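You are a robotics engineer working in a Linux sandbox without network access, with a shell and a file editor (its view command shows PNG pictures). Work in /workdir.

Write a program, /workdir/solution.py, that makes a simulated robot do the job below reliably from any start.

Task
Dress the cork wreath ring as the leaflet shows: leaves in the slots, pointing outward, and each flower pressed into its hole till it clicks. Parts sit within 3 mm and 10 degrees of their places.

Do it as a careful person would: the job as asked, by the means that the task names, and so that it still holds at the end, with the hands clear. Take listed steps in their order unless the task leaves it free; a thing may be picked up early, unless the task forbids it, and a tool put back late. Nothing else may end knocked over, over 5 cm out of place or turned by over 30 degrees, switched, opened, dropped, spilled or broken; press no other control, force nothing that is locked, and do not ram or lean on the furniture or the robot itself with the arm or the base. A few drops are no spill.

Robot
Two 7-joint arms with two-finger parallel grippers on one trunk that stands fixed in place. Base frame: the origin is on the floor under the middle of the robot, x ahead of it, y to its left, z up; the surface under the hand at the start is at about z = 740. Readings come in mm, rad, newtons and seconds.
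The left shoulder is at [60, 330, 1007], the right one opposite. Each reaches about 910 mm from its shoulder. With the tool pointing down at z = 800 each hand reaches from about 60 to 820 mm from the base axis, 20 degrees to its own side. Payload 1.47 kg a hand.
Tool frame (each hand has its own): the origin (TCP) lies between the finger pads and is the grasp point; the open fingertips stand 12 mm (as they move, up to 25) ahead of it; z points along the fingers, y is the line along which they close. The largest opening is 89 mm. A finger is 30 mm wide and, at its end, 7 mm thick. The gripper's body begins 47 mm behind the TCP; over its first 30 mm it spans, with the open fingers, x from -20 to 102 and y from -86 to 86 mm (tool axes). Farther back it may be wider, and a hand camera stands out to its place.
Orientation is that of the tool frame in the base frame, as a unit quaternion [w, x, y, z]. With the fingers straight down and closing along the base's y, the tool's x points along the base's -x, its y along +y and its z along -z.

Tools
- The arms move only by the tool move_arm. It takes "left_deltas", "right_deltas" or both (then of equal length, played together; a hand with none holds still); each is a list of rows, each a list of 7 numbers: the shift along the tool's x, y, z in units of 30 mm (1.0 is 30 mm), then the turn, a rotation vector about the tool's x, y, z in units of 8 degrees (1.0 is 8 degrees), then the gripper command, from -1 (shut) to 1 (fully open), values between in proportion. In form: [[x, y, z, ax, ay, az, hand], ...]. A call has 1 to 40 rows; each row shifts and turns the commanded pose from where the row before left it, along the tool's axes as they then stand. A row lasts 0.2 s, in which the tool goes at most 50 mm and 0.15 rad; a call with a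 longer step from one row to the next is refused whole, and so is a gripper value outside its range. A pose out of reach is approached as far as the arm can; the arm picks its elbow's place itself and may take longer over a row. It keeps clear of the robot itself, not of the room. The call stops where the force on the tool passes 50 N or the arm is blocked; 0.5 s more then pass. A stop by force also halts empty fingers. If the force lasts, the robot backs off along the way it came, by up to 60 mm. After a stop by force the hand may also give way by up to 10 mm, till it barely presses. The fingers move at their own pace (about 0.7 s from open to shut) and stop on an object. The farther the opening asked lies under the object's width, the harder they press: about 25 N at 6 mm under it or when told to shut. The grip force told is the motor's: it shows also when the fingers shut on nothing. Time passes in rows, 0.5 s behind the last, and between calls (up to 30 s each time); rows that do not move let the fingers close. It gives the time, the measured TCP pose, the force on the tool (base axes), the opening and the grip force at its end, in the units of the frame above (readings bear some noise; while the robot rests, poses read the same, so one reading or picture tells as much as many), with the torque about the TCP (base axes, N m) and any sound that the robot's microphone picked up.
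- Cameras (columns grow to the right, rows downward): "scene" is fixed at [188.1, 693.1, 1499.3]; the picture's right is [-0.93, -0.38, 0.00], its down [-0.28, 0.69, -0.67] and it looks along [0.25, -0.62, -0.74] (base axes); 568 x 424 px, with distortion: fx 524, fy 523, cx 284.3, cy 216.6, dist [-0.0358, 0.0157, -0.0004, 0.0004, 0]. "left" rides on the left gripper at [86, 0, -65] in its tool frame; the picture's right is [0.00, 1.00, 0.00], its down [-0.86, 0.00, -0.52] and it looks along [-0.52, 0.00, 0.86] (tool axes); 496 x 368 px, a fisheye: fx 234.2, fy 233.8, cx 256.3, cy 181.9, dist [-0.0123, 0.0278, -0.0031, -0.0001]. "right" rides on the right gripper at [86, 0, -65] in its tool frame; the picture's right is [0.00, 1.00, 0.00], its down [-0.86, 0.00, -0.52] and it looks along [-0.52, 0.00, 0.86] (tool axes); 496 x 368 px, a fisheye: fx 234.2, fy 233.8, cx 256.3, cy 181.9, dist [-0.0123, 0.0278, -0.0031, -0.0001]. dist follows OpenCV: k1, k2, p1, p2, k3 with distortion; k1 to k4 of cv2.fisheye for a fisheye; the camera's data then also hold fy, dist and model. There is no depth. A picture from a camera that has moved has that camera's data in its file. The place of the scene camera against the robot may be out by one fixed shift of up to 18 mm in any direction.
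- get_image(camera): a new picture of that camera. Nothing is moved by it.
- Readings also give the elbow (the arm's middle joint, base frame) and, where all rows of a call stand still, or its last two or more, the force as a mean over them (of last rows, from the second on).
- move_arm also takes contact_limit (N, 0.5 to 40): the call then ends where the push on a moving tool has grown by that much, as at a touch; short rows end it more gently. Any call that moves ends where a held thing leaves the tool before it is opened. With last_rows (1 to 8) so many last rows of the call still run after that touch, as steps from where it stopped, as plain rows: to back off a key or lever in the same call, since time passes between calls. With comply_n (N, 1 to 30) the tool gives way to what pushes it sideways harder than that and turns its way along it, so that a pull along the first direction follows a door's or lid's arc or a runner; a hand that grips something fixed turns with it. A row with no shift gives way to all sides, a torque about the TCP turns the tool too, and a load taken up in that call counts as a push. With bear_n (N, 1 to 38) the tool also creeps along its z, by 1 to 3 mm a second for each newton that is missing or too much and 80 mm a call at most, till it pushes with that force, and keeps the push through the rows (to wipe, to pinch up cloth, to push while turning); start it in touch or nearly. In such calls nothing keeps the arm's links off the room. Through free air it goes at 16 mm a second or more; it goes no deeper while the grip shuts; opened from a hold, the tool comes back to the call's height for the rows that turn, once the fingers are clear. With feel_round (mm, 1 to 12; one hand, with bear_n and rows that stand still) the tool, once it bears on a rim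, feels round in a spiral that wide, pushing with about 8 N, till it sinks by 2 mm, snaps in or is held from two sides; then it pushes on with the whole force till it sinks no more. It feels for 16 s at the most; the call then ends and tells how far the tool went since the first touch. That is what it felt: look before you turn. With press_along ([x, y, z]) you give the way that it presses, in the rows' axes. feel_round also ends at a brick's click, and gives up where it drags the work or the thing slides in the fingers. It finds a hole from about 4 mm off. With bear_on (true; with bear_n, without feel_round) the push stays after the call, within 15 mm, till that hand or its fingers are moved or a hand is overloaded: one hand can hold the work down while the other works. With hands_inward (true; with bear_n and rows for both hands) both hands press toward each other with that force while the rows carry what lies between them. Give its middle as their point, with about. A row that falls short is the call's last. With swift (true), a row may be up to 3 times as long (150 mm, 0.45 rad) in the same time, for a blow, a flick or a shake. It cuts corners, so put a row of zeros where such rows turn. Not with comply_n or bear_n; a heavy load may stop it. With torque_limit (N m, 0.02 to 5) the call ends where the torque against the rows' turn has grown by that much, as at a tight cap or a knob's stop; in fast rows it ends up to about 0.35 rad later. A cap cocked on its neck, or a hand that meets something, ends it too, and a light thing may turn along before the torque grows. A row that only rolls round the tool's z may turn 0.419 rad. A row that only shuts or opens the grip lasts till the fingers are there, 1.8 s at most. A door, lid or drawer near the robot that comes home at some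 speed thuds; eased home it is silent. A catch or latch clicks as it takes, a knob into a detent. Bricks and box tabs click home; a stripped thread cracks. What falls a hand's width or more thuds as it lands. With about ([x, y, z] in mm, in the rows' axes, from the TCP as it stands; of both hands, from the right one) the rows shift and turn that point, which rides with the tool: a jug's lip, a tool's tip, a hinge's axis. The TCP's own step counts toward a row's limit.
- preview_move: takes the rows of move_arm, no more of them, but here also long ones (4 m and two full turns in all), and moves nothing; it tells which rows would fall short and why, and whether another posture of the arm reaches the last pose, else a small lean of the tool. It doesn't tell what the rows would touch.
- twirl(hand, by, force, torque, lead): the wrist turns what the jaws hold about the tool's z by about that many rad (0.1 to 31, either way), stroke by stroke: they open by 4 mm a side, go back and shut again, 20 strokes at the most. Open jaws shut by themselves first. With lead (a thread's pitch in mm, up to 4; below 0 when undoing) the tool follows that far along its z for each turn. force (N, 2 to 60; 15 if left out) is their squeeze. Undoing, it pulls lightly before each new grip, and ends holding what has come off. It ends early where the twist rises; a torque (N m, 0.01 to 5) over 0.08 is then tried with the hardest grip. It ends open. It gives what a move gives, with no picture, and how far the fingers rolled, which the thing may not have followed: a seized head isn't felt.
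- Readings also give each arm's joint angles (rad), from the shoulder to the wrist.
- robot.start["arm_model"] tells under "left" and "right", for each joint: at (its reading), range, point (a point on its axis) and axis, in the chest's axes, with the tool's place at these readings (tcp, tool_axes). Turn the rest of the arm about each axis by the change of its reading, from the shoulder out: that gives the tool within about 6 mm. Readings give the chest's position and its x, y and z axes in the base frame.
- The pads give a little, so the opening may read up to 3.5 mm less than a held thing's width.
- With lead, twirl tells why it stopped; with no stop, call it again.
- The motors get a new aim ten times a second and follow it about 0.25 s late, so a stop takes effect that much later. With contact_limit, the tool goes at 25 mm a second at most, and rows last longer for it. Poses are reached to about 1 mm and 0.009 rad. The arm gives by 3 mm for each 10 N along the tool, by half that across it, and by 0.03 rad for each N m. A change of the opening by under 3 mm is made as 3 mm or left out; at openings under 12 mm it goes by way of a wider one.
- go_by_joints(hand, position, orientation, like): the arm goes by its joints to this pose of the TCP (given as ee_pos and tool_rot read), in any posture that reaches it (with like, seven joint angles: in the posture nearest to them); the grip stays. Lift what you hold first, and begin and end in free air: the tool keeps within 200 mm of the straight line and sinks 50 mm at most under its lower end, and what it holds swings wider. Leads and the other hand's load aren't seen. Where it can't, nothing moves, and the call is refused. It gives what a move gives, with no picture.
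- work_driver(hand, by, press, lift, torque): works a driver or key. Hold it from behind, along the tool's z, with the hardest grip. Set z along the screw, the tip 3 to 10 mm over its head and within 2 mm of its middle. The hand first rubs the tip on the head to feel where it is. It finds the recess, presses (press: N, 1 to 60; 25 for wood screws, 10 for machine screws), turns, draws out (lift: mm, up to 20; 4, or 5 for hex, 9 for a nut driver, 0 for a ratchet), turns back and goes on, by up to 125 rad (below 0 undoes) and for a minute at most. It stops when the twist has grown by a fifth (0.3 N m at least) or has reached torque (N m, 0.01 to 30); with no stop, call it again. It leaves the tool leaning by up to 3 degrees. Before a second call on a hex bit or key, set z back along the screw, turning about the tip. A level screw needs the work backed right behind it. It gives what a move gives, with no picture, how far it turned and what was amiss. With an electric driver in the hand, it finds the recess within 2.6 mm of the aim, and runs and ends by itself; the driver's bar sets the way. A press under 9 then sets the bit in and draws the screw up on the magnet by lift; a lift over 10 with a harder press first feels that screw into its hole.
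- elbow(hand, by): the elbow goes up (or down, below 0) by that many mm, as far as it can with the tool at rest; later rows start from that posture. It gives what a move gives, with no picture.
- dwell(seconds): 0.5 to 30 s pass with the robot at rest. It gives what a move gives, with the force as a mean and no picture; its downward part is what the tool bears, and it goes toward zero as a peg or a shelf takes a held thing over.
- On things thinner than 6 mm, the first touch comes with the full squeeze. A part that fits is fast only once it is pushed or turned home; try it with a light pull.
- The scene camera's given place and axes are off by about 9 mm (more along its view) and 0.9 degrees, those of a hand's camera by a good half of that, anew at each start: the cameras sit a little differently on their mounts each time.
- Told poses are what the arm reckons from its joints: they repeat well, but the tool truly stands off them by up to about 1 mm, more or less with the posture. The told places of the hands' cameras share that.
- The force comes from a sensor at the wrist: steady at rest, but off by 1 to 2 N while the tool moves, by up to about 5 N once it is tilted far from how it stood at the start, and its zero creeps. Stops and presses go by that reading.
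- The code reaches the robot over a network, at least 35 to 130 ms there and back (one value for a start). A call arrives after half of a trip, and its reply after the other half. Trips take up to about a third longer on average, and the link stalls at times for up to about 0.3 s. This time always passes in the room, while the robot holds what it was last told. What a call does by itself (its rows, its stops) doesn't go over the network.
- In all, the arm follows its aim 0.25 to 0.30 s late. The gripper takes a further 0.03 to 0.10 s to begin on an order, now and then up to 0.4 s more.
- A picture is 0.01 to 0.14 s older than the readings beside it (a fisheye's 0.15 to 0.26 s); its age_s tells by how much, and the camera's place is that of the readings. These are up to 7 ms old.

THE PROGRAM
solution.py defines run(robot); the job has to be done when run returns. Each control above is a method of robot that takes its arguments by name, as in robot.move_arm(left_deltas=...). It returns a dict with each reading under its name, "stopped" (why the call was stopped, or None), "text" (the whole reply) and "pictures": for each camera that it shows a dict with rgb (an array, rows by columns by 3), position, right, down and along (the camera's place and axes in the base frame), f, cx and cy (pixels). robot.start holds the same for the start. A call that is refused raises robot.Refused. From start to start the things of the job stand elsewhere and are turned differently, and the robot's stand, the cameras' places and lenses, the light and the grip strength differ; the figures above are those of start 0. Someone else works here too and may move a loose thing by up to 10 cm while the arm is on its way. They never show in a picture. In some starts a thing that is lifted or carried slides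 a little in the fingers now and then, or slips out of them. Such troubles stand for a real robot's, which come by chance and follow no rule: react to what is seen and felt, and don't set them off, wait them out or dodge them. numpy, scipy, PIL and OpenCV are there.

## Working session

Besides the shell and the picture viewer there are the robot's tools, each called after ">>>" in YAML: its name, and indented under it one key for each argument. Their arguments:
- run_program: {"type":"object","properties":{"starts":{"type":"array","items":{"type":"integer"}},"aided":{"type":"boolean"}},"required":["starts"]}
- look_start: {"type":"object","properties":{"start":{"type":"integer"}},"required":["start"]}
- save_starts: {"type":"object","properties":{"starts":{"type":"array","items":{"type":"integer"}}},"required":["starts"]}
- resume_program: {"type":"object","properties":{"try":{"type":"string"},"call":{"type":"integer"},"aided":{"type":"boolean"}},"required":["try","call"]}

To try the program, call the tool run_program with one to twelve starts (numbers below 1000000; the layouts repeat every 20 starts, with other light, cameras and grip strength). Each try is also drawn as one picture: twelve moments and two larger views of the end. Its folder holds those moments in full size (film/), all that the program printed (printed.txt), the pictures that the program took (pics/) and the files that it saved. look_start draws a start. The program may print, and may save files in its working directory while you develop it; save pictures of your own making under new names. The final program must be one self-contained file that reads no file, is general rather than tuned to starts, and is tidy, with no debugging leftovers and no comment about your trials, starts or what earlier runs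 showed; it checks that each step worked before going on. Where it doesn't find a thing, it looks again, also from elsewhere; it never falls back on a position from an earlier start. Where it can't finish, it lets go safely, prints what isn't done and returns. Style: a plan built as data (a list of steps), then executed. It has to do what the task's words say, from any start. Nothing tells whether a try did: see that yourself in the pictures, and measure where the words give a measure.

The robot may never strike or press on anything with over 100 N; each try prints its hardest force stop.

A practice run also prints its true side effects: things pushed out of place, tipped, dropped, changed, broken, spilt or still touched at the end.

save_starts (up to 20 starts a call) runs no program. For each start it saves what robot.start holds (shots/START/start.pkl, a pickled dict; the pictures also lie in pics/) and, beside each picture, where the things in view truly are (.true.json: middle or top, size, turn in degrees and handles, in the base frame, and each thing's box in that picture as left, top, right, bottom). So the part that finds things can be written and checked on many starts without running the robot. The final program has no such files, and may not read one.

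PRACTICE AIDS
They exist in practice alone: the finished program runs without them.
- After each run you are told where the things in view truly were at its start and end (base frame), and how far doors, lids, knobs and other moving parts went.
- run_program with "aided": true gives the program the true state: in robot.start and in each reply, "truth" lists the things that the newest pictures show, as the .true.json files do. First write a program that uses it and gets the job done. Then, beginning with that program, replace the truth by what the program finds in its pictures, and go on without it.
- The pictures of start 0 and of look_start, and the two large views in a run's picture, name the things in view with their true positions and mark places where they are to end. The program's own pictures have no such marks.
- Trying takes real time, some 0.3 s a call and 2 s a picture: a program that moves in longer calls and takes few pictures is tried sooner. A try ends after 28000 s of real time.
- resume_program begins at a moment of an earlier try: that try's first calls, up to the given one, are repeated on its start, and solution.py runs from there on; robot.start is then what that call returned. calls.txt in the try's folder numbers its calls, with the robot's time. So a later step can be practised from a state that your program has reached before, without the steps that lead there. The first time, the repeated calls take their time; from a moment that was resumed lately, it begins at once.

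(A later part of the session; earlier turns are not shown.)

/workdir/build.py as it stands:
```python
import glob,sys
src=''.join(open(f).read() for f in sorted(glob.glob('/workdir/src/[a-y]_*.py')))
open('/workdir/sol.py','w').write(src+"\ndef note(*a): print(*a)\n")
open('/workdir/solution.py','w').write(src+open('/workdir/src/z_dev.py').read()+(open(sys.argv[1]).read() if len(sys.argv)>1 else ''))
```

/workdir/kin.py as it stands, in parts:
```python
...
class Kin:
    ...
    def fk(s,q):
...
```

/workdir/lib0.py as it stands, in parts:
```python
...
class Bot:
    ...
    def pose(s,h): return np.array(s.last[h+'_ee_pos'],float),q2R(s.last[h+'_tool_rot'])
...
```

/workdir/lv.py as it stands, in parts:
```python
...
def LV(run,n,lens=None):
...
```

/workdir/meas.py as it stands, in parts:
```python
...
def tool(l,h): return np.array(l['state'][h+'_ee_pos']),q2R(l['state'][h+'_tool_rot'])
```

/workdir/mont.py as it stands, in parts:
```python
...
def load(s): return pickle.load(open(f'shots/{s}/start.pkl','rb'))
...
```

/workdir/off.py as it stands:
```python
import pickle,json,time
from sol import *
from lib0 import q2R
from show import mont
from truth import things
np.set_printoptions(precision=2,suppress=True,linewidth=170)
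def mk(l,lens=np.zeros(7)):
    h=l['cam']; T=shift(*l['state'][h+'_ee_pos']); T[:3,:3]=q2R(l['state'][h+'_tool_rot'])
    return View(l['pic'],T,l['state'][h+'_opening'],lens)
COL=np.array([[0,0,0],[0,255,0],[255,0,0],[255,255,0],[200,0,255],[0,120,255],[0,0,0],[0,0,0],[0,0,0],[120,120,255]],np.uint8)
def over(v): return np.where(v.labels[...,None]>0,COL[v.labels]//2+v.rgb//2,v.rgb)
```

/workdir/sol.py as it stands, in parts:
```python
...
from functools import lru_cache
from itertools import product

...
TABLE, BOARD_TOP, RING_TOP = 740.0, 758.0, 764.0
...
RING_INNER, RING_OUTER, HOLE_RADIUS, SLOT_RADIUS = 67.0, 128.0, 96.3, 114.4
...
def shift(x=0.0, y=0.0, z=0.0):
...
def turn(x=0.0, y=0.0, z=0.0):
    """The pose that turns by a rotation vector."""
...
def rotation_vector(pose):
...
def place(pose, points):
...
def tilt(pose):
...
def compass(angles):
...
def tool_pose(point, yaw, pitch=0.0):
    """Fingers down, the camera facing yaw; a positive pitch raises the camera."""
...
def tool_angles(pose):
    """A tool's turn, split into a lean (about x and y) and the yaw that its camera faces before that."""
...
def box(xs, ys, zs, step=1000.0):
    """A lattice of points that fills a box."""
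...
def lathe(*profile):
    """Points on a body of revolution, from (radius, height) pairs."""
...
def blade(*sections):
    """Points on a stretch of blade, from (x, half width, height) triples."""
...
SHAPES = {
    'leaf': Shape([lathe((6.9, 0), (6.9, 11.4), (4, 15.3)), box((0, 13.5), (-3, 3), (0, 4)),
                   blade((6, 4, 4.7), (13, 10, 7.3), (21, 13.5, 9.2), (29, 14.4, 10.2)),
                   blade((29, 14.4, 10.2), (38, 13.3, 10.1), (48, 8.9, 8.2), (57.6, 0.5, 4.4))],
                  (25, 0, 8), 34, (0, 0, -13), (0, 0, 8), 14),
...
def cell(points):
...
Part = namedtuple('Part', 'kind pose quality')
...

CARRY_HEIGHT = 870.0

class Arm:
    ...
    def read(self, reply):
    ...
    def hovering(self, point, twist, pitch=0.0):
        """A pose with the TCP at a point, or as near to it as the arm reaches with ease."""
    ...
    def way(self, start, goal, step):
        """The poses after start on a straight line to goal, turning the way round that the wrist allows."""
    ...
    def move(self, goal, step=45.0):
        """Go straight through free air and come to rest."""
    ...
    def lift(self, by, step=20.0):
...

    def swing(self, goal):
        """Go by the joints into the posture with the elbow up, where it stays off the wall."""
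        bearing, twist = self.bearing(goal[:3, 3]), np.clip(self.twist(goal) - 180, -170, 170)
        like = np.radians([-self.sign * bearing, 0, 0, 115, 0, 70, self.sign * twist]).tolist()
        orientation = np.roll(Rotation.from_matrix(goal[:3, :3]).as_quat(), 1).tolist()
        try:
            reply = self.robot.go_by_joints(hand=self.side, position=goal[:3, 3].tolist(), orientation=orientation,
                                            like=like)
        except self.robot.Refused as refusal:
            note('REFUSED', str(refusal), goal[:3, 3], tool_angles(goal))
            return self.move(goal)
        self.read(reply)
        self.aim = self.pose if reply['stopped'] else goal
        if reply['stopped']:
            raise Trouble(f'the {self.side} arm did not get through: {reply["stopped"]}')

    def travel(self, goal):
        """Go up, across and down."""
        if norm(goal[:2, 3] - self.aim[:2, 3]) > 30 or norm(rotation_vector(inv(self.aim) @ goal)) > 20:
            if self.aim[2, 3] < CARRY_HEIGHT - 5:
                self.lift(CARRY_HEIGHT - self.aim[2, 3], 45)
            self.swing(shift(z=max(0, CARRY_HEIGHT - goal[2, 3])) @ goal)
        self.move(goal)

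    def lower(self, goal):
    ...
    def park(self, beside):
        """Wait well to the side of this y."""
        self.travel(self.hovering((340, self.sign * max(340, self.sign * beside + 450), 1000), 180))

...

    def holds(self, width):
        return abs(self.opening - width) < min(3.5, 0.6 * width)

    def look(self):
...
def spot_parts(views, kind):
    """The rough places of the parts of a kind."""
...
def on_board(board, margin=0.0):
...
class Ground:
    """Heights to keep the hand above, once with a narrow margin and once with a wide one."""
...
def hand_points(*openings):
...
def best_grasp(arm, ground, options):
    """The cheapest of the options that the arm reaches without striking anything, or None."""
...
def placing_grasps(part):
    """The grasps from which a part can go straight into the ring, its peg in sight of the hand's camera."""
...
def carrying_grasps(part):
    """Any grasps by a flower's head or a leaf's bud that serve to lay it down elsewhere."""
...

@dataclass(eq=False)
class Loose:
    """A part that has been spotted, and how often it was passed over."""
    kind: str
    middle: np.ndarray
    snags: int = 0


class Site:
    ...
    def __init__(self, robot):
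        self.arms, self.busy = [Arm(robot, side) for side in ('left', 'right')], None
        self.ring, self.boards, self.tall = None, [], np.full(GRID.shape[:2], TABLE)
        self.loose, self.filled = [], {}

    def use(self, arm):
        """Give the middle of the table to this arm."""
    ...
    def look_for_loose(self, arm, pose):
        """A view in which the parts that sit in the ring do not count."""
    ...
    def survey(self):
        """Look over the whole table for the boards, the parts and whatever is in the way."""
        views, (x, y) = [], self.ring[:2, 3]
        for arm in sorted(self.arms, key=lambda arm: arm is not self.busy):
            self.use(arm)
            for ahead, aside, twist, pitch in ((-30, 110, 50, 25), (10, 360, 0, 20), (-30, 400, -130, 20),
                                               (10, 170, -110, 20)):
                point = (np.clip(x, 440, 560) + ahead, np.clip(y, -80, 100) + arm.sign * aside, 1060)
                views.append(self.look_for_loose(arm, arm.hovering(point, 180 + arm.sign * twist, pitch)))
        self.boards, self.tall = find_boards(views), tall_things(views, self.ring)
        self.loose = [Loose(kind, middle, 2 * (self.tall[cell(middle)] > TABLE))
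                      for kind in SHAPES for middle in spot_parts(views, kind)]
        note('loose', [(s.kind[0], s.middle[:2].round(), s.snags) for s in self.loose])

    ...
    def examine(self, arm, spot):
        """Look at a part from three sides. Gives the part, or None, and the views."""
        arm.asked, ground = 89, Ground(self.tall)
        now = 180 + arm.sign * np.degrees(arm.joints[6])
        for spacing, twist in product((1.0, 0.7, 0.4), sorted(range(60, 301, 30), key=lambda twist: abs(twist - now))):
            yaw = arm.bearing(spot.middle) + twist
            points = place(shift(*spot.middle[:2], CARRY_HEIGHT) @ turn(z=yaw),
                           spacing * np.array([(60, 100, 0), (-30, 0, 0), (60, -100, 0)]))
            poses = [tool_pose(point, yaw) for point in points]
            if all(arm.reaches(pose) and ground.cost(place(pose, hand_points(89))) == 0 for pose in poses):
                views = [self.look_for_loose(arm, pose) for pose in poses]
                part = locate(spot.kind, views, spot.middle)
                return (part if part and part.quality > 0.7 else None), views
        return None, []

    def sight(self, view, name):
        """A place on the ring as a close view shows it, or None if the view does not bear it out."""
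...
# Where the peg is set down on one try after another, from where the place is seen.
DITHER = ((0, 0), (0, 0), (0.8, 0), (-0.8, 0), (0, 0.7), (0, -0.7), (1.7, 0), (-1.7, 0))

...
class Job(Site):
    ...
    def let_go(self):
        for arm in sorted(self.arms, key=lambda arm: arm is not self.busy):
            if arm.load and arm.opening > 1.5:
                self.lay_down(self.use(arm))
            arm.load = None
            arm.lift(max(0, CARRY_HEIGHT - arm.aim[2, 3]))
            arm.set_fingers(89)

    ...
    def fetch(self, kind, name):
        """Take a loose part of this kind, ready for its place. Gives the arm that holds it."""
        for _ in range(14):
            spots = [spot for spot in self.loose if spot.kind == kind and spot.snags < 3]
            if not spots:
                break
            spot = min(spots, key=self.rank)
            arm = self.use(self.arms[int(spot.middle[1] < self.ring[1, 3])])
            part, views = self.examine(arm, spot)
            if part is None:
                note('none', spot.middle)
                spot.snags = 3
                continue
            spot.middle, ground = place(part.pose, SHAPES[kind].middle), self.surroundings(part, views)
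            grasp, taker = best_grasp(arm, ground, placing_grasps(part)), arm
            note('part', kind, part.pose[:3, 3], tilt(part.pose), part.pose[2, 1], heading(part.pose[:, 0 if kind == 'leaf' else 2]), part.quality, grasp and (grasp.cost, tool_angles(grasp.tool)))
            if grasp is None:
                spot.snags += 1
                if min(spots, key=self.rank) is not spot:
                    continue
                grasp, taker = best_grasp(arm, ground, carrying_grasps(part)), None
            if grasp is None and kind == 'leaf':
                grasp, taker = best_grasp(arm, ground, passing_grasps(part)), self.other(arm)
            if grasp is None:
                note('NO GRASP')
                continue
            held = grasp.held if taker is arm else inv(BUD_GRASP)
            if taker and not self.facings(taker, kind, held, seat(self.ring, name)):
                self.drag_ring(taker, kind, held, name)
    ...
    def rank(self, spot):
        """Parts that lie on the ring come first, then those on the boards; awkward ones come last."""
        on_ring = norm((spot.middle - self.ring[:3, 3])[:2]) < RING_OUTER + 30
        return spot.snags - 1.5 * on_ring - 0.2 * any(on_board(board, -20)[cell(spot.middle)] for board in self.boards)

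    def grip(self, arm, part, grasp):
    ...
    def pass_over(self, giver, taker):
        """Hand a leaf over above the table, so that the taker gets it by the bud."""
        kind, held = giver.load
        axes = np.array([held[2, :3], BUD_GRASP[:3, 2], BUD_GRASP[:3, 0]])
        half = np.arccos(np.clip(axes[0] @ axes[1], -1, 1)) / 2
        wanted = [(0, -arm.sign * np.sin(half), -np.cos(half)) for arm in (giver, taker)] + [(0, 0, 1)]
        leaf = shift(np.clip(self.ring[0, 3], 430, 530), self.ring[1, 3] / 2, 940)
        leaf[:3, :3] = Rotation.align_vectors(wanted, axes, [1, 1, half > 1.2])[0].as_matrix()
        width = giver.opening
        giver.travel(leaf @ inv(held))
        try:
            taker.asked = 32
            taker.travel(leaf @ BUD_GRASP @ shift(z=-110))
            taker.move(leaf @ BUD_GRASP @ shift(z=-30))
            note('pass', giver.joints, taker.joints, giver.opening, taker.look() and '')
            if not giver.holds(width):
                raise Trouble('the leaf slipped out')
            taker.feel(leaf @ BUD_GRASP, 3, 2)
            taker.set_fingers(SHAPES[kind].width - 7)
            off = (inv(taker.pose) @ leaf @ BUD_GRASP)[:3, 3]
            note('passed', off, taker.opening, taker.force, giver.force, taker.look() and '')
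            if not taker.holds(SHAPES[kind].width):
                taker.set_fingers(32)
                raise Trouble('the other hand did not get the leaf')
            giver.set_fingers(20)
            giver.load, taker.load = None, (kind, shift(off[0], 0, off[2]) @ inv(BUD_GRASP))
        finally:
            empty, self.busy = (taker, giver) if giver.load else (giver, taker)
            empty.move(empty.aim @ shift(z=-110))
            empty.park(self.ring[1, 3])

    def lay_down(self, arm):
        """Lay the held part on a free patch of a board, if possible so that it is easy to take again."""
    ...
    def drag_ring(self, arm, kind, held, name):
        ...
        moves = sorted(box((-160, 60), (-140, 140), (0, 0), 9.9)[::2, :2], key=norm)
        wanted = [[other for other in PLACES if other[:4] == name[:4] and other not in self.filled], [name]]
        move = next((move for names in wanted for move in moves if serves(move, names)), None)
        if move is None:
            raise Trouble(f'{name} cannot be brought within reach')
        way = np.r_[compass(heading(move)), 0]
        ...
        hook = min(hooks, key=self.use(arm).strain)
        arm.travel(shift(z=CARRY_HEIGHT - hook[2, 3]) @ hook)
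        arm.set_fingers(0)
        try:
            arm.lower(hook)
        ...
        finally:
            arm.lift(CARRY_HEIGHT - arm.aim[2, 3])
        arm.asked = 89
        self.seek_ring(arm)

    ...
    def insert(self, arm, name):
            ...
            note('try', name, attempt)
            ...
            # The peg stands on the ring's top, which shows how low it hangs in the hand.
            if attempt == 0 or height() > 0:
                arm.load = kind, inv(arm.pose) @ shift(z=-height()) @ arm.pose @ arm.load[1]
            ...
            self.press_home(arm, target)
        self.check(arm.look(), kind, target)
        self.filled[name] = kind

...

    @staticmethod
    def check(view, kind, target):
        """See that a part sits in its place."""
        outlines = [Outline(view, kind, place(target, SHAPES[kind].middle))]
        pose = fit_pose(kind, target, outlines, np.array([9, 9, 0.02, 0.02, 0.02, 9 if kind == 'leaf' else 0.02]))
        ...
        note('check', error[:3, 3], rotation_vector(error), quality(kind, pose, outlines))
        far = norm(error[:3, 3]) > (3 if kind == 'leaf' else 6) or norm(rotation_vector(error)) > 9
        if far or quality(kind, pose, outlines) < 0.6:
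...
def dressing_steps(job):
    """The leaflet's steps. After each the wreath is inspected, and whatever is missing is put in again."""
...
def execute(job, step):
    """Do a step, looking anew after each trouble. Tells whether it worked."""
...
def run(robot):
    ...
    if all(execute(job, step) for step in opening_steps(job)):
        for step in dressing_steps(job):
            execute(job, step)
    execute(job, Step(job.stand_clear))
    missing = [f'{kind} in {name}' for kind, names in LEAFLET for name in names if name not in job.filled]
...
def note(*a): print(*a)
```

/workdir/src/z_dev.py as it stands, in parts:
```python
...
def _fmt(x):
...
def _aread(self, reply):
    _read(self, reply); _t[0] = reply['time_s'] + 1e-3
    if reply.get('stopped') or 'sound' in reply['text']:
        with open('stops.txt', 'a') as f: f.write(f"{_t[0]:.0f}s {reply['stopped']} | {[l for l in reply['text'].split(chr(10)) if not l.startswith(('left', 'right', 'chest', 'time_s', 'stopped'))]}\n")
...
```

```bash
cd /workdir && cat > t18.py <<'EOF'
from lv import *
from kin import Kin
st=pickle.load(open('shots/15/start.pkl','rb'))
class R: start=st
arm=Arm(R,'left'); K=Kin(st,'left')
def ik(goal):
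    bearing, twist = arm.bearing(goal[:3, 3]), np.clip(arm.twist(goal) - 180, -170, 170)
    like = np.radians([-arm.sign * bearing, 0, 0, 115, 0, 70, arm.sign * twist])
    return K.ik(goal[:3,3],goal[:3,:3],like,200)
v=LV('015_start15',84); a=v.tool.copy(); print(a, tool_angles(a)); a[2,3]=870
b=shift(501,-10,940)@turn(-90,0,0)@tool_pose((0,0,0),-90); print(b)
(qa,oa),(qb,ob)=ik(a),ik(b); print(qa,oa,qb,ob)
for t in np.linspace(0,1,11):
    p,Rm,P,A=K.fk(qa+t*(qb-qa)); T=shift(*p); T[:3,:3]=Rm
    h=place(T,hand_points(3)); print(t,p,tilt(T),h[h[:,2].argmin()],P[5])
EOF
python3 t18.py
```

```text
[[ -0.32  -0.94   0.07 334.8 ]
 [ -0.94   0.33   0.12 174.7 ]
 [ -0.14  -0.03  -0.99 816.5 ]
 [  0.     0.     0.     1.  ]] [ 7.01 -4.29 71.08]
[[ -0.   1.   0. 501.]
 [ -0.   0.  -1. -10.]
 [ -1.  -0.   0. 940.]
 [  0.   0.   0.   1.]]
[ 0.53 -0.38  0.07  2.72 -0.16  0.81 -1.2 ] True [ 0.48  0.42 -0.27  2.18  1.82  1.54  0.56] True
0.0 [334.8 174.7 870. ] 171.78143024885009 [323.67 165.97 843.02] [ 258.36  193.76 1115.87]
0.1 [319.51 164.84 858.49] 173.58272724963143 [325.67 150.61 832.27] [ 279.8   192.52 1112.1 ]
0.2 [306.13 147.57 852.21] 164.33757587443745 [312.76 134.26 825.63] [ 301.55  192.49 1106.43]
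0.30000000000000004 [297.84 124.01 851.61] 153.98091800341496 [303.79 111.93 824.29] [ 323.39  193.7  1098.91]
0.4 [297.43  96.07 856.44] 143.64341185484002 [301.48  84.9  828.39] [ 345.05  196.19 1089.62]
0.5 [306.94  66.33 865.88] 133.56451973001407 [308.13  55.24 837.54] [ 366.33  199.96 1078.68]
0.6000000000000001 [327.41  37.74 878.76] 123.86991657597517 [436.75  72.53 832.89] [ 387.01  205.   1066.22]
0.7000000000000001 [358.74  13.32 893.74] 114.63974337185284 [443.06  69.19 822.76] [ 406.9   211.26 1052.39]
0.8 [399.71  -4.15 909.57] 105.91849710769917 [451.56  61.11 818.35] [ 425.84  218.69 1037.35]
0.9 [448.1  -12.41 925.22] 97.71476594242458 [465.29  50.36 820.18] [ 443.7   227.21 1021.28]
1.0 [501. -10. 940.] 89.99990747122565 [486.  90. 828.] [ 460.36  236.73 1004.35]
```

```bash
cd /workdir && cat > tail2.py <<'EOF'

def run(robot):
    s=robot.start
    for k in ('left_ee_pos','left_tool_rot','left_force','left_joint angles','left_elbow','right_ee_pos','left_opening'): print(k,np.round(s[k],2).tolist())
    robot.get_image(camera='scene'); robot.get_image(camera='left')
EOF
python3 build.py tail2.py
```

```text
(no output)
```

>>> resume_program:
  try: "015_start15"
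  call: 362
  aided: true

```text
start 15: the program ran to its end; ended at 568 s after 2 calls; force stops 1, the hardest at 50 N; side effects: wreath leaf is still touched; picture: runs/016_start15/film.png
truly, at the start (base frame, mm): cork wreath ring middle [536.0, -79.0, 757.0], turned 24.0 degrees; leaf pick middle [415.0, 300.0, 759.0], turned -90.0 degrees; leaf pick middle [330.0, 153.0, 751.0], turned -109.0 degrees; leaf pick middle [355.0, 381.0, 747.0], turned 150.0 degrees; leaf pick middle [355.0, 273.0, 747.0], turned -122.0 degrees; leaf pick middle [535.0, 300.0, 759.0], turned -90.0 degrees; leaf pick middle [535.0, 193.0, 759.0], turned -90.0 degrees; leaf pick middle [595.0, 300.0, 759.0], turned -90.0 degrees; leaf pick middle [624.0, 160.0, 754.0], turned 146.0 degrees; paper rose middle [414.0, -568.0, 765.0], turned 139.0 degrees; paper poppy middle [580.0, -325.0, 769.0], turned -50.0 degrees; paper dahlia middle [372.0, -489.0, 756.0], turned 125.0 degrees; paper poppy middle [588.0, -565.0, 765.0], turned -4.0 degrees; paper rose middle [430.0, -325.0, 769.0], turned 70.0 degrees; paper dahlia middle [505.0, -400.0, 769.0], turned 110.0 degrees; paper poppy middle [580.0, -475.0, 769.0], turned 150.0 degrees
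truly, at the end (base frame, mm): cork wreath ring middle [502.0, -77.0, 757.0], turned 26.0 degrees; leaf pick middle [482.0, 63.0, 765.0], turned 98.0 degrees; leaf pick middle [480.0, 50.0, 806.0], turned 90.0 degrees; leaf pick middle [363.0, -51.0, 765.0], turned 169.0 degrees; leaf pick middle [355.0, 273.0, 747.0], turned -122.0 degrees; leaf pick middle [628.0, -15.0, 765.0], turned 26.0 degrees; leaf pick middle [568.0, 47.0, 765.0], turned 62.0 degrees; leaf pick middle [640.0, -101.0, 765.0], turned -10.0 degrees; leaf pick middle [405.0, 25.0, 765.0], turned 134.0 degrees; paper rose middle [414.0, -568.0, 765.0], turned 139.0 degrees; paper poppy middle [580.0, -325.0, 769.0], turned -50.0 degrees; paper dahlia middle [372.0, -489.0, 756.0], turned 125.0 degrees; paper poppy middle [588.0, -565.0, 765.0], turned -4.0 degrees; paper rose middle [430.0, -325.0, 769.0], turned 70.0 degrees; paper dahlia middle [505.0, -400.0, 769.0], turned 110.0 degrees; paper poppy middle [580.0, -475.0, 769.0], turned 150.0 degrees
left_ee_pos [481.6, 62.4, 838.1]
left_tool_rot [0.4, 0.58, 0.55, -0.44]
left_force [-0.1, -0.3, -1.1]
left_joint angles [-0.79, 0.78, 0.99, 2.23, 1.05, 0.78, 0.66]
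left_elbow [250.9, 460.2, 1193.9]
right_ee_pos [340.1, -527.0, 1000.0]
left_opening 4.8
```

```bash
cd /workdir && cat > stats.py <<'EOF'
import sys,glob,re,numpy as np
def vec(s): return [np.array(v.split(),float) for v in re.findall(r'\[([^\]]*)\]',s)]
for d in sorted(glob.glob(f'runs/{sys.argv[1]}*')):
    rows=[];cur=None
    for l in open(d+'/log.txt'):
        w=l.split()
        if w[2]=='try':
            if w[5]=='0': cur=dict(kind=w[3],p=[],n=0); rows.append(cur)
            cur['n']=int(w[5])+1; cur['p'].append([])
        if w[2]=='push': cur['p'][-1].append(vec(l)[0])
        if w[2]=='check': cur['c']=vec(l)[0]; cur['q']=float(w[-1])
    print(d)
    for k in('slot','hole'):
        R=[r for r in rows if r['kind']==k]
        print(' ',k,'tries',''.join(str(r['n']) for r in R),'| z',' '.join(f"{r['p'][-1][-1][2]:.1f}" for r in R),'| chk',' '.join(f"{np.linalg.norm(r['c']):.1f}" for r in R if 'c' in r),'| q',min([r['q'] for r in R if 'c' in r],default=0))
        if len(sys.argv)>2:
            for r in R:
                if r['n']>1: print('     ',[ [p[-1].tolist()] for p in r['p']])
EOF
python3 stats.py 015 v
```

```text
runs/015_start0
  slot tries 21213131 | z -11.0 -13.1 -11.0 -13.7 -12.0 -13.3 -12.7 -12.2 | chk 1.2 0.7 2.2 0.9 1.2 0.1 1.0 2.4 | q 0.98
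      [[[0.6, -0.3, -2.6]], [[-1.0, -0.3, -11.0]]]
      [[[0.5, -0.1, -2.7]], [[-0.7, 0.2, -11.0]]]
      [[[0.2, -0.0, -1.4]], [[-0.4, -0.6, -1.6]], [[0.4, -0.2, -12.0]]]
      [[[-0.4, -0.0, -1.0]], [[0.0, -0.0, -0.7]], [[0.8, 0.6, -12.7]]]
  hole tries 1211111 | z -13.7 -11.8 -14.7 -13.4 -13.6 -13.3 -13.8 | chk 1.0 2.7 1.7 1.2 0.9 0.7 1.3 | q 0.87
      [[[0.2, 0.5, -3.1]], [[-0.3, 0.2, -11.8]]]
runs/015_start15
  slot tries 23113222 | z -10.6 -12.8 -13.7 -13.1 -12.8 -10.7 -11.2 -12.3 | chk 1.6 1.0 1.1 0.2 0.8 1.3 1.9 0.3 | q 0.98
      [[[1.3, 0.2, -3.3]], [[-0.2, -0.9, -10.6]]]
      [[[-0.6, -0.6, -1.0]], [[-0.3, 0.1, 0.2]], [[0.5, 0.0, -12.8]]]
      [[[-0.2, -0.0, -0.7]], [[-0.1, 0.1, -1.8]], [[0.5, -0.2, -12.8]]]
      [[[0.6, 0.1, -2.0]], [[-1.1, 0.1, -10.7]]]
      [[[0.7, 0.8, -1.7]], [[-1.0, 0.9, -11.2]]]
      [[[0.5, -0.5, 2.7]], [[-0.1, -0.1, -12.3]]]
  hole tries 311311111 | z -13.5 -13.9 -14.4 -13.7 -13.9 -13.8 -13.7 -13.9 -15.6 | chk 1.3 0.4 0.2 0.4 0.9 0.8 0.4 0.4 1.4 | q 0.88
      [[[0.2, 0.5, -3.4]], [[-1.0, 0.2, 2.5]], [[0.1, 0.7, -13.5]]]
      [[[0.2, 0.2, -3.2]], [[-0.8, -0.0, 2.6]], [[-0.6, 0.6, -13.7]]]
runs/015_start2
  slot tries 11121112 | z -13.1 -13.4 -12.9 -12.6 -13.6 -13.2 -13.4 -11.9 | chk 0.3 0.3 0.5 0.8 1.2 0.1 0.5 2.1 | q 0.98
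      [[[-0.2, -0.2, -1.3]], [[-0.3, 0.1, -12.6]]]
      [[[1.0, 0.6, -2.7]], [[-0.3, 0.2, -11.9]]]
  hole tries 311111111 | z -13.9 -14.1 -14.4 -14.6 -14.1 -14.4 -14.5 -13.8 -14.3 | chk 1.4 0.9 2.4 1.5 0.8 1.4 1.1 1.1 0.3 | q 0.87
      [[[-0.0, -0.5, -2.7]], [[-0.6, 0.5, 2.9]], [[-0.3, -0.2, -13.9]]]
runs/015_start8
  slot tries 11212232 | z -12.6 -13.3 -10.8 -13.6 -12.1 -13.0 -13.0 -11.3 | chk 0.6 0.9 1.7 0.5 1.5 0.6 0.9 1.6 | q 0.97
      [[[0.6, -0.7, -2.8]], [[-0.8, -0.1, -10.8]]]
      [[[-0.4, -0.4, -1.9]], [[0.7, -0.1, -12.1]]]
      [[[-0.6, 0.2, -2.3]], [[0.3, 0.2, -13.0]]]
      [[[0.3, -0.1, -2.0]], [[-0.5, -0.2, -0.7]], [[0.5, 0.4, -13.0]]]
      [[[0.6, 0.5, -2.9]], [[-0.4, 0.3, -11.3]]]
  hole tries 11111111 | z -13.7 -14.1 -13.9 -14.0 -14.1 -14.6 -14.1 -14.2 | chk 0.7 0.5 1.3 0.5 0.7 0.7 1.0 0.1 | q 0.88
```

```bash
cd /workdir
python3 - <<'EOF'
import re
def sub(f,a,b,n=1):
    s=open(f).read(); assert s.count(a)>=1,(f,a); open(f,'w').write(s.replace(a,b) if n==0 else s.replace(a,b,n))
sub('src/a_base.py','''[lathe((6.9, 0), (6.9, 11.4), (4, 15.3)), box((0, 13.5), (-3, 3), (0, 4)),
                   blade((6, 4, 4.7), (13, 10, 7.3), (21, 13.5, 9.2), (29, 14.4, 10.2)),
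                   blade((29, 14.4, 10.2), (38, 13.3, 10.1), (48, 8.9, 8.2), (57.6, 0.5, 4.4))],''',
'''[lathe((6.9, -0.6), (6.9, 10.8), (4, 14.7)), box((0, 13.5), (-3, 3), (-0.6, 3.4)),
                   blade((6, 4, 4.1), (13, 10, 6.7), (21, 13.5, 8.6), (29, 14.4, 9.6)),
                   blade((29, 14.4, 9.6), (38, 13.3, 9.5), (48, 8.9, 7.6), (57.6, 0.5, 3.8))],''')
# arm
sub('src/d_arm.py','CARRY_HEIGHT = 870.0','LOOK_HEIGHT, CARRY_HEIGHT, PARK_HEIGHT = 870.0, 895.0, 1000.0')
sub('src/d_arm.py','''        if norm(goal[:2, 3] - self.aim[:2, 3]) > 30 or norm(rotation_vector(inv(self.aim) @ goal)) > 20:
            if self.aim[2, 3] < CARRY_HEIGHT - 5:
                self.lift(CARRY_HEIGHT - self.aim[2, 3], 45)
            self.swing(shift(z=max(0, CARRY_HEIGHT - goal[2, 3])) @ goal)
        self.move(goal)
''','''        if norm(goal[:2, 3] - self.aim[:2, 3]) > 30 or norm(rotation_vector(inv(self.aim) @ goal)) > 20:
            height = CARRY_HEIGHT if self.load else LOOK_HEIGHT
            self.rise(height)
            self.swing(shift(z=max(0, height - goal[2, 3])) @ goal)
        self.move(goal)
''')
sub('src/d_arm.py','''    def swing(self, goal):''','''    def rise(self, height):
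        if self.aim[2, 3] < height - 5:
            self.lift(height - self.aim[2, 3], 40)

    def glide(self, goal):
        """Go straight for a long way, raising the elbow every so often, since it drifts toward the wall."""
        poses = self.way(self.aim, goal, 35)
        for stage in poses[::-5][::-1]:
            self.move(stage)
            self.read(self.robot.elbow(hand=self.side, by=200))

    def swing(self, goal):''')
sub('src/d_arm.py','return self.move(goal)\n        self.read(reply)','return self.glide(goal)\n        self.read(reply)')
sub('src/d_arm.py','beside + 450), 1000), 180))','beside + 450), PARK_HEIGHT), 180))')
sub('src/d_arm.py','''    def holds(self, width):''','''    def grips(self):
        return self.load is not None and self.opening > self.asked + 1.5

    def holds(self, width):''')
# site
sub('src/f_job.py','''        for spacing, twist in product((1.0, 0.7, 0.4), sorted(range(60, 301, 30), key=lambda twist: abs(twist - now))):
            yaw = arm.bearing(spot.middle) + twist
            points = place(shift(*spot.middle[:2], CARRY_HEIGHT) @ turn(z=yaw),
                           spacing * np.array([(60, 100, 0), (-30, 0, 0), (60, -100, 0)]))
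            poses = [tool_pose(point, yaw) for point in points]
''','''        twists, bearing = sorted(range(60, 301, 30), key=lambda twist: abs(twist - now)), arm.bearing(spot.middle)
        for spacing, lean, twist in product((1.0, 0.7, 0.4), (0, 14, -14, 28, -28), twists):
            centre = spot.middle[:2] + 1.8 * lean * compass(bearing)
            points = place(shift(*centre, LOOK_HEIGHT) @ turn(z=bearing + twist),
                           spacing * np.array([(60, 100, 0), (-30, 0, 0), (60, -100, 0)]))
            poses = [shift(*point) @ turn(*lean * compass(bearing + 90)) @ tool_pose((0, 0, 0), bearing + twist)
                     for point in points]
''')
sub('src/f_job.py','''    """A part that has been spotted, and how often it was passed over."""
    kind: str
    middle: np.ndarray
    snags: int = 0
''','''    """A part that has been spotted. After one snag any grasp will do, after two the far arm tries."""
    kind: str
    middle: np.ndarray
    snags: int = 0
''')
sub('src/f_job.py','''        self.loose = [Loose(kind, middle, 2 * (self.tall[cell(middle)] > TABLE))
                      for kind in SHAPES for middle in spot_parts(views, kind)]
''','''        self.loose = [Loose(kind, middle) for kind in SHAPES for middle in spot_parts(views, kind)]
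''')
sub('src/f_job.py','''        views, (x, y) = [], self.ring[:2, 3]
        for arm in sorted(self.arms, key=lambda arm: arm is not self.busy):
            self.use(arm)
            for ahead, aside, twist, pitch in ((-30, 110, 50, 25), (10, 360, 0, 20), (-30, 400, -130, 20),
                                               (10, 170, -110, 20)):
''','''        views, (x, y), outlooks = [], self.ring[:2, 3], next(self.outlooks)
        for arm in sorted(self.arms, key=lambda arm: arm is not self.busy):
            self.use(arm)
            for ahead, aside, twist, pitch in outlooks:
''')
sub('src/f_job.py','''        self.loose, self.filled = [], {}
''','''        self.loose, self.filled, self.outlooks = [], {}, cycle(OUTLOOKS)
''')
sub('src/f_job.py','''@dataclass(eq=False)''','''# Where a hand looks from in one survey and in the next: ahead and aside of the ring, twist and pitch.
OUTLOOKS = (((-30, 110, 50, 25), (10, 360, 0, 20), (-30, 400, -130, 20), (10, 170, -110, 20)),
            ((-60, 60, 90, 20), (-40, 300, 120, 20), (30, 420, -50, 20), (-20, 200, -90, 20), (20, 30, -120, 20)))


@dataclass(eq=False)''')
sub('src/a_base.py','from itertools import product','from itertools import cycle, product')
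# job
sub('src/g_job.py','''            if arm.load and arm.opening > 1.5:
                self.lay_down(self.use(arm))
            arm.load = None
            arm.lift(max(0, CARRY_HEIGHT - arm.aim[2, 3]))
''','''            if arm.grips():
                self.lay_down(self.use(arm))
            arm.load = None
            arm.rise(LOOK_HEIGHT)
''')
sub('src/g_job.py','''        for _ in range(14):''','''        for _ in range(24):''')
sub('src/g_job.py','''            arm = self.use(self.arms[int(spot.middle[1] < self.ring[1, 3])])
            part, views = self.examine(arm, spot)
            if part is None:
                note('none', spot.middle)
                spot.snags = 3
                continue
''','''            arm = self.arms[int(spot.middle[1] < self.ring[1, 3]) ^ (spot.snags == 2)]
            part, views = self.examine(arm, spot)
            if part is None:
                note('none', spot.middle, len(views))
                spot.snags = max(2, spot.snags + 1)
                continue
''')
sub('src/g_job.py','''                spot.snags += 1
                if min(spots, key=self.rank) is not spot:
                    continue
''','''                spot.snags += 1
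                if spot.snags == 1 and min(spots, key=self.rank) is not spot:
                    continue
''')
sub('src/g_job.py','''        """Parts that lie on the ring come first, then those on the boards; awkward ones come last."""
        on_ring = norm((spot.middle - self.ring[:3, 3])[:2]) < RING_OUTER + 30
        return spot.snags - 1.5 * on_ring - 0.2 * any(on_board(board, -20)[cell(spot.middle)] for board in self.boards)
''','''        """Parts on the ring come first, then those on the boards; awkward ones and specks on a cloth come last."""
        on_ring = norm((spot.middle - self.ring[:3, 3])[:2]) < RING_OUTER + 30
        in_rack = any(on_board(board, -20)[cell(spot.middle)] for board in self.boards)
        return spot.snags - 1.5 * on_ring - 0.2 * in_rack + 3 * (self.tall[cell(spot.middle)] > TABLE)
''')
sub('src/f_job.py','''                views = [self.look_for_loose(arm, pose) for pose in poses]
''','''                views = [self.look_for_loose(self.use(arm), pose) for pose in poses]
''')
sub('src/g_job.py','''self.ring[1, 3] / 2, 940)''','''self.ring[1, 3] / 2, PARK_HEIGHT - 20)''')
sub('src/g_job.py','''        giver.travel(leaf @ inv(held))
        try:
            taker.asked = 32
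''','''        giver.rise(CARRY_HEIGHT)
        try:
            giver.glide(leaf @ inv(held))
            taker.asked = 32
''')
sub('src/g_job.py','''            empty.park(self.ring[1, 3])
''','''            empty.park(self.ring[1, 3])
            self.busy.glide(self.busy.hovering((*leaf[:2, 3], PARK_HEIGHT - 50), self.busy.twist(self.busy.aim)))
''')
sub('src/g_job.py','''        arm.travel(shift(z=CARRY_HEIGHT - hook[2, 3]) @ hook)''','''        arm.travel(shift(z=LOOK_HEIGHT - hook[2, 3]) @ hook)''')
sub('src/g_job.py','''            arm.lift(CARRY_HEIGHT - arm.aim[2, 3])
        arm.asked = 89''','''            arm.rise(LOOK_HEIGHT)
        arm.asked = 89''')
sub('src/g_job.py','DITHER = ((0, 0), (0, 0), (0.8, 0), (-0.8, 0), (0, 0.7), (0, -0.7), (1.7, 0), (-1.7, 0))','DITHER = ((0, 0), (0.5, 0), (0, 0), (-0.8, 0), (0.8, 0), (0, 0.7), (0, -0.7), (1.7, 0), (-1.7, 0))')
sub('src/g_job.py','if attempt == 0 or height() > 0:','if attempt == 1 or not -4 < height() < 0:')
sub('src/g_job.py','''        self.check(arm.look(), kind, target)
''','''        self.check(arm.look(), kind, name, target)
''')
sub('src/g_job.py','''    @staticmethod
    def check(view, kind, target):
        """See that a part sits in its place."""
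''','''    def check(self, view, kind, name, target):
        """See that a part sits in its place."""
        seen = self.sight(view, name) if kind == 'leaf' else None
        target = target if seen is None else seen
''')
sub('src/g_job.py','''(3 if kind == 'leaf' else 6)''','''(3.5 if kind == 'leaf' else 6)''')
sub('src/g_job.py','''        for step in dressing_steps(job):
            execute(job, step)
''','''        given_up = []
        for step in dressing_steps(job):
            if step not in given_up and not execute(job, step):
                given_up.append(step)
''')
sub('src/z_dev.py','''    if reply.get('stopped') or''','''    if self.side == 'right' and reply['right_elbow'][1] < -440:
        with open('elbow.txt', 'a') as f: f.write(f"{_t[0]:.0f}s {_fmt(np.array(reply['right_elbow']))} {_fmt(self.pose[:3, 3])}\\n")
    if reply.get('stopped') and 'as much as was asked' not in reply['stopped'] or''')
EOF
python3 build.py; cat > t19.py <<'EOF'
from off import *
st=pickle.load(open('shots/0/start.pkl','rb'))
class R: start=st
J=Job(R); J.ring=shift(450,0,764)
J.look_for_loose=lambda arm,pose: pose
import sol
sol.locate=lambda *a: None
J.use=lambda a:a
g=Ground(J.tall)
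arm=J.arms[1]
for d in (170,185,200,220,250,600,650,680,700,730):
    mid=np.r_[arm.shoulder[:2]+(d,0),774]
    v=J.examine(arm,Loose('rose',mid))[1]
    up=best_grasp(arm,g,placing_grasps(Part('rose',shift(*mid[:2],754),1)))
    ly=''.join('P' if best_grasp(arm,g,placing_grasps(p)) else 'c' if best_grasp(arm,g,carrying_grasps(p)) else '-' for p in (Part('rose',shift(*mid[:2],750.5)@turn(z=a)@turn(y=54),1) for a in range(0,360,30)))
    lf=''.join('P' if best_grasp(arm,g,placing_grasps(p)) else 'c' if best_grasp(arm,g,carrying_grasps(p)) else '-' for p in (Part('leaf',shift(*mid[:2],753)@turn(z=a)@turn(y=18),1) for a in range(0,360,30)))
    print(d,len(v),v and tool_angles(v[0]),v and v[0][:3,3],up and round(up.cost,1),ly,lf)
EOF
time python3 t19.py
```

```text
170 3 [  0.  14. 180.] [ 195.33 -429.88  870.  ] 2.0 PPP-cc-cc-PP PPP-ccccc-PP
185 3 [  0.  14. 180.] [ 210.33 -429.88  870.  ] 1.5 PPPPcccccPPP PPP-ccccc-PP
200 3 [ -0.  14. -60.] [ 401.93 -331.84  870.  ] 1.0 PPPPcccccPPP PPP-ccccc-PP
220 3 [ -0.  14. -60.] [ 421.93 -331.84  870.  ] 0.5 PPPPcccccPPP PPPPcccccPPP
250 3 [ -0.  14. -60.] [ 451.93 -331.84  870.  ] 0.0 PPPPcccccPPP PPPPcccccPPP
600 3 [  -0.    0. -120.] [ 716.73 -431.84  870.  ] 0.2 ccPPPPPPPPPc PPPPPPPPPPPP
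650 3 [  -0.    0. -150.] [ 708.17 -446.48  870.  ] 0.4 cccPPPPPPPcc PPPPPPPPPPPP
680 3 [ -0. -14. -90.] [ 814.93 -389.88  870.  ] 0.5 cccPPPPPPPcc ccPPPPPPPPPc
700 3 [  -0.  -14. -120.] [ 791.53 -431.84  870.  ] 0.6 ccc-PPPPP-cc ccc-PPPPP-cc
730 3 [  -0.  -14. -150.] [ 762.97 -446.48  870.  ] 0.7 ccc-PPPPP-cc ccc-PPPPP-cc
real	0m10.917s
user	0m10.800s
sys	0m0.116s
```

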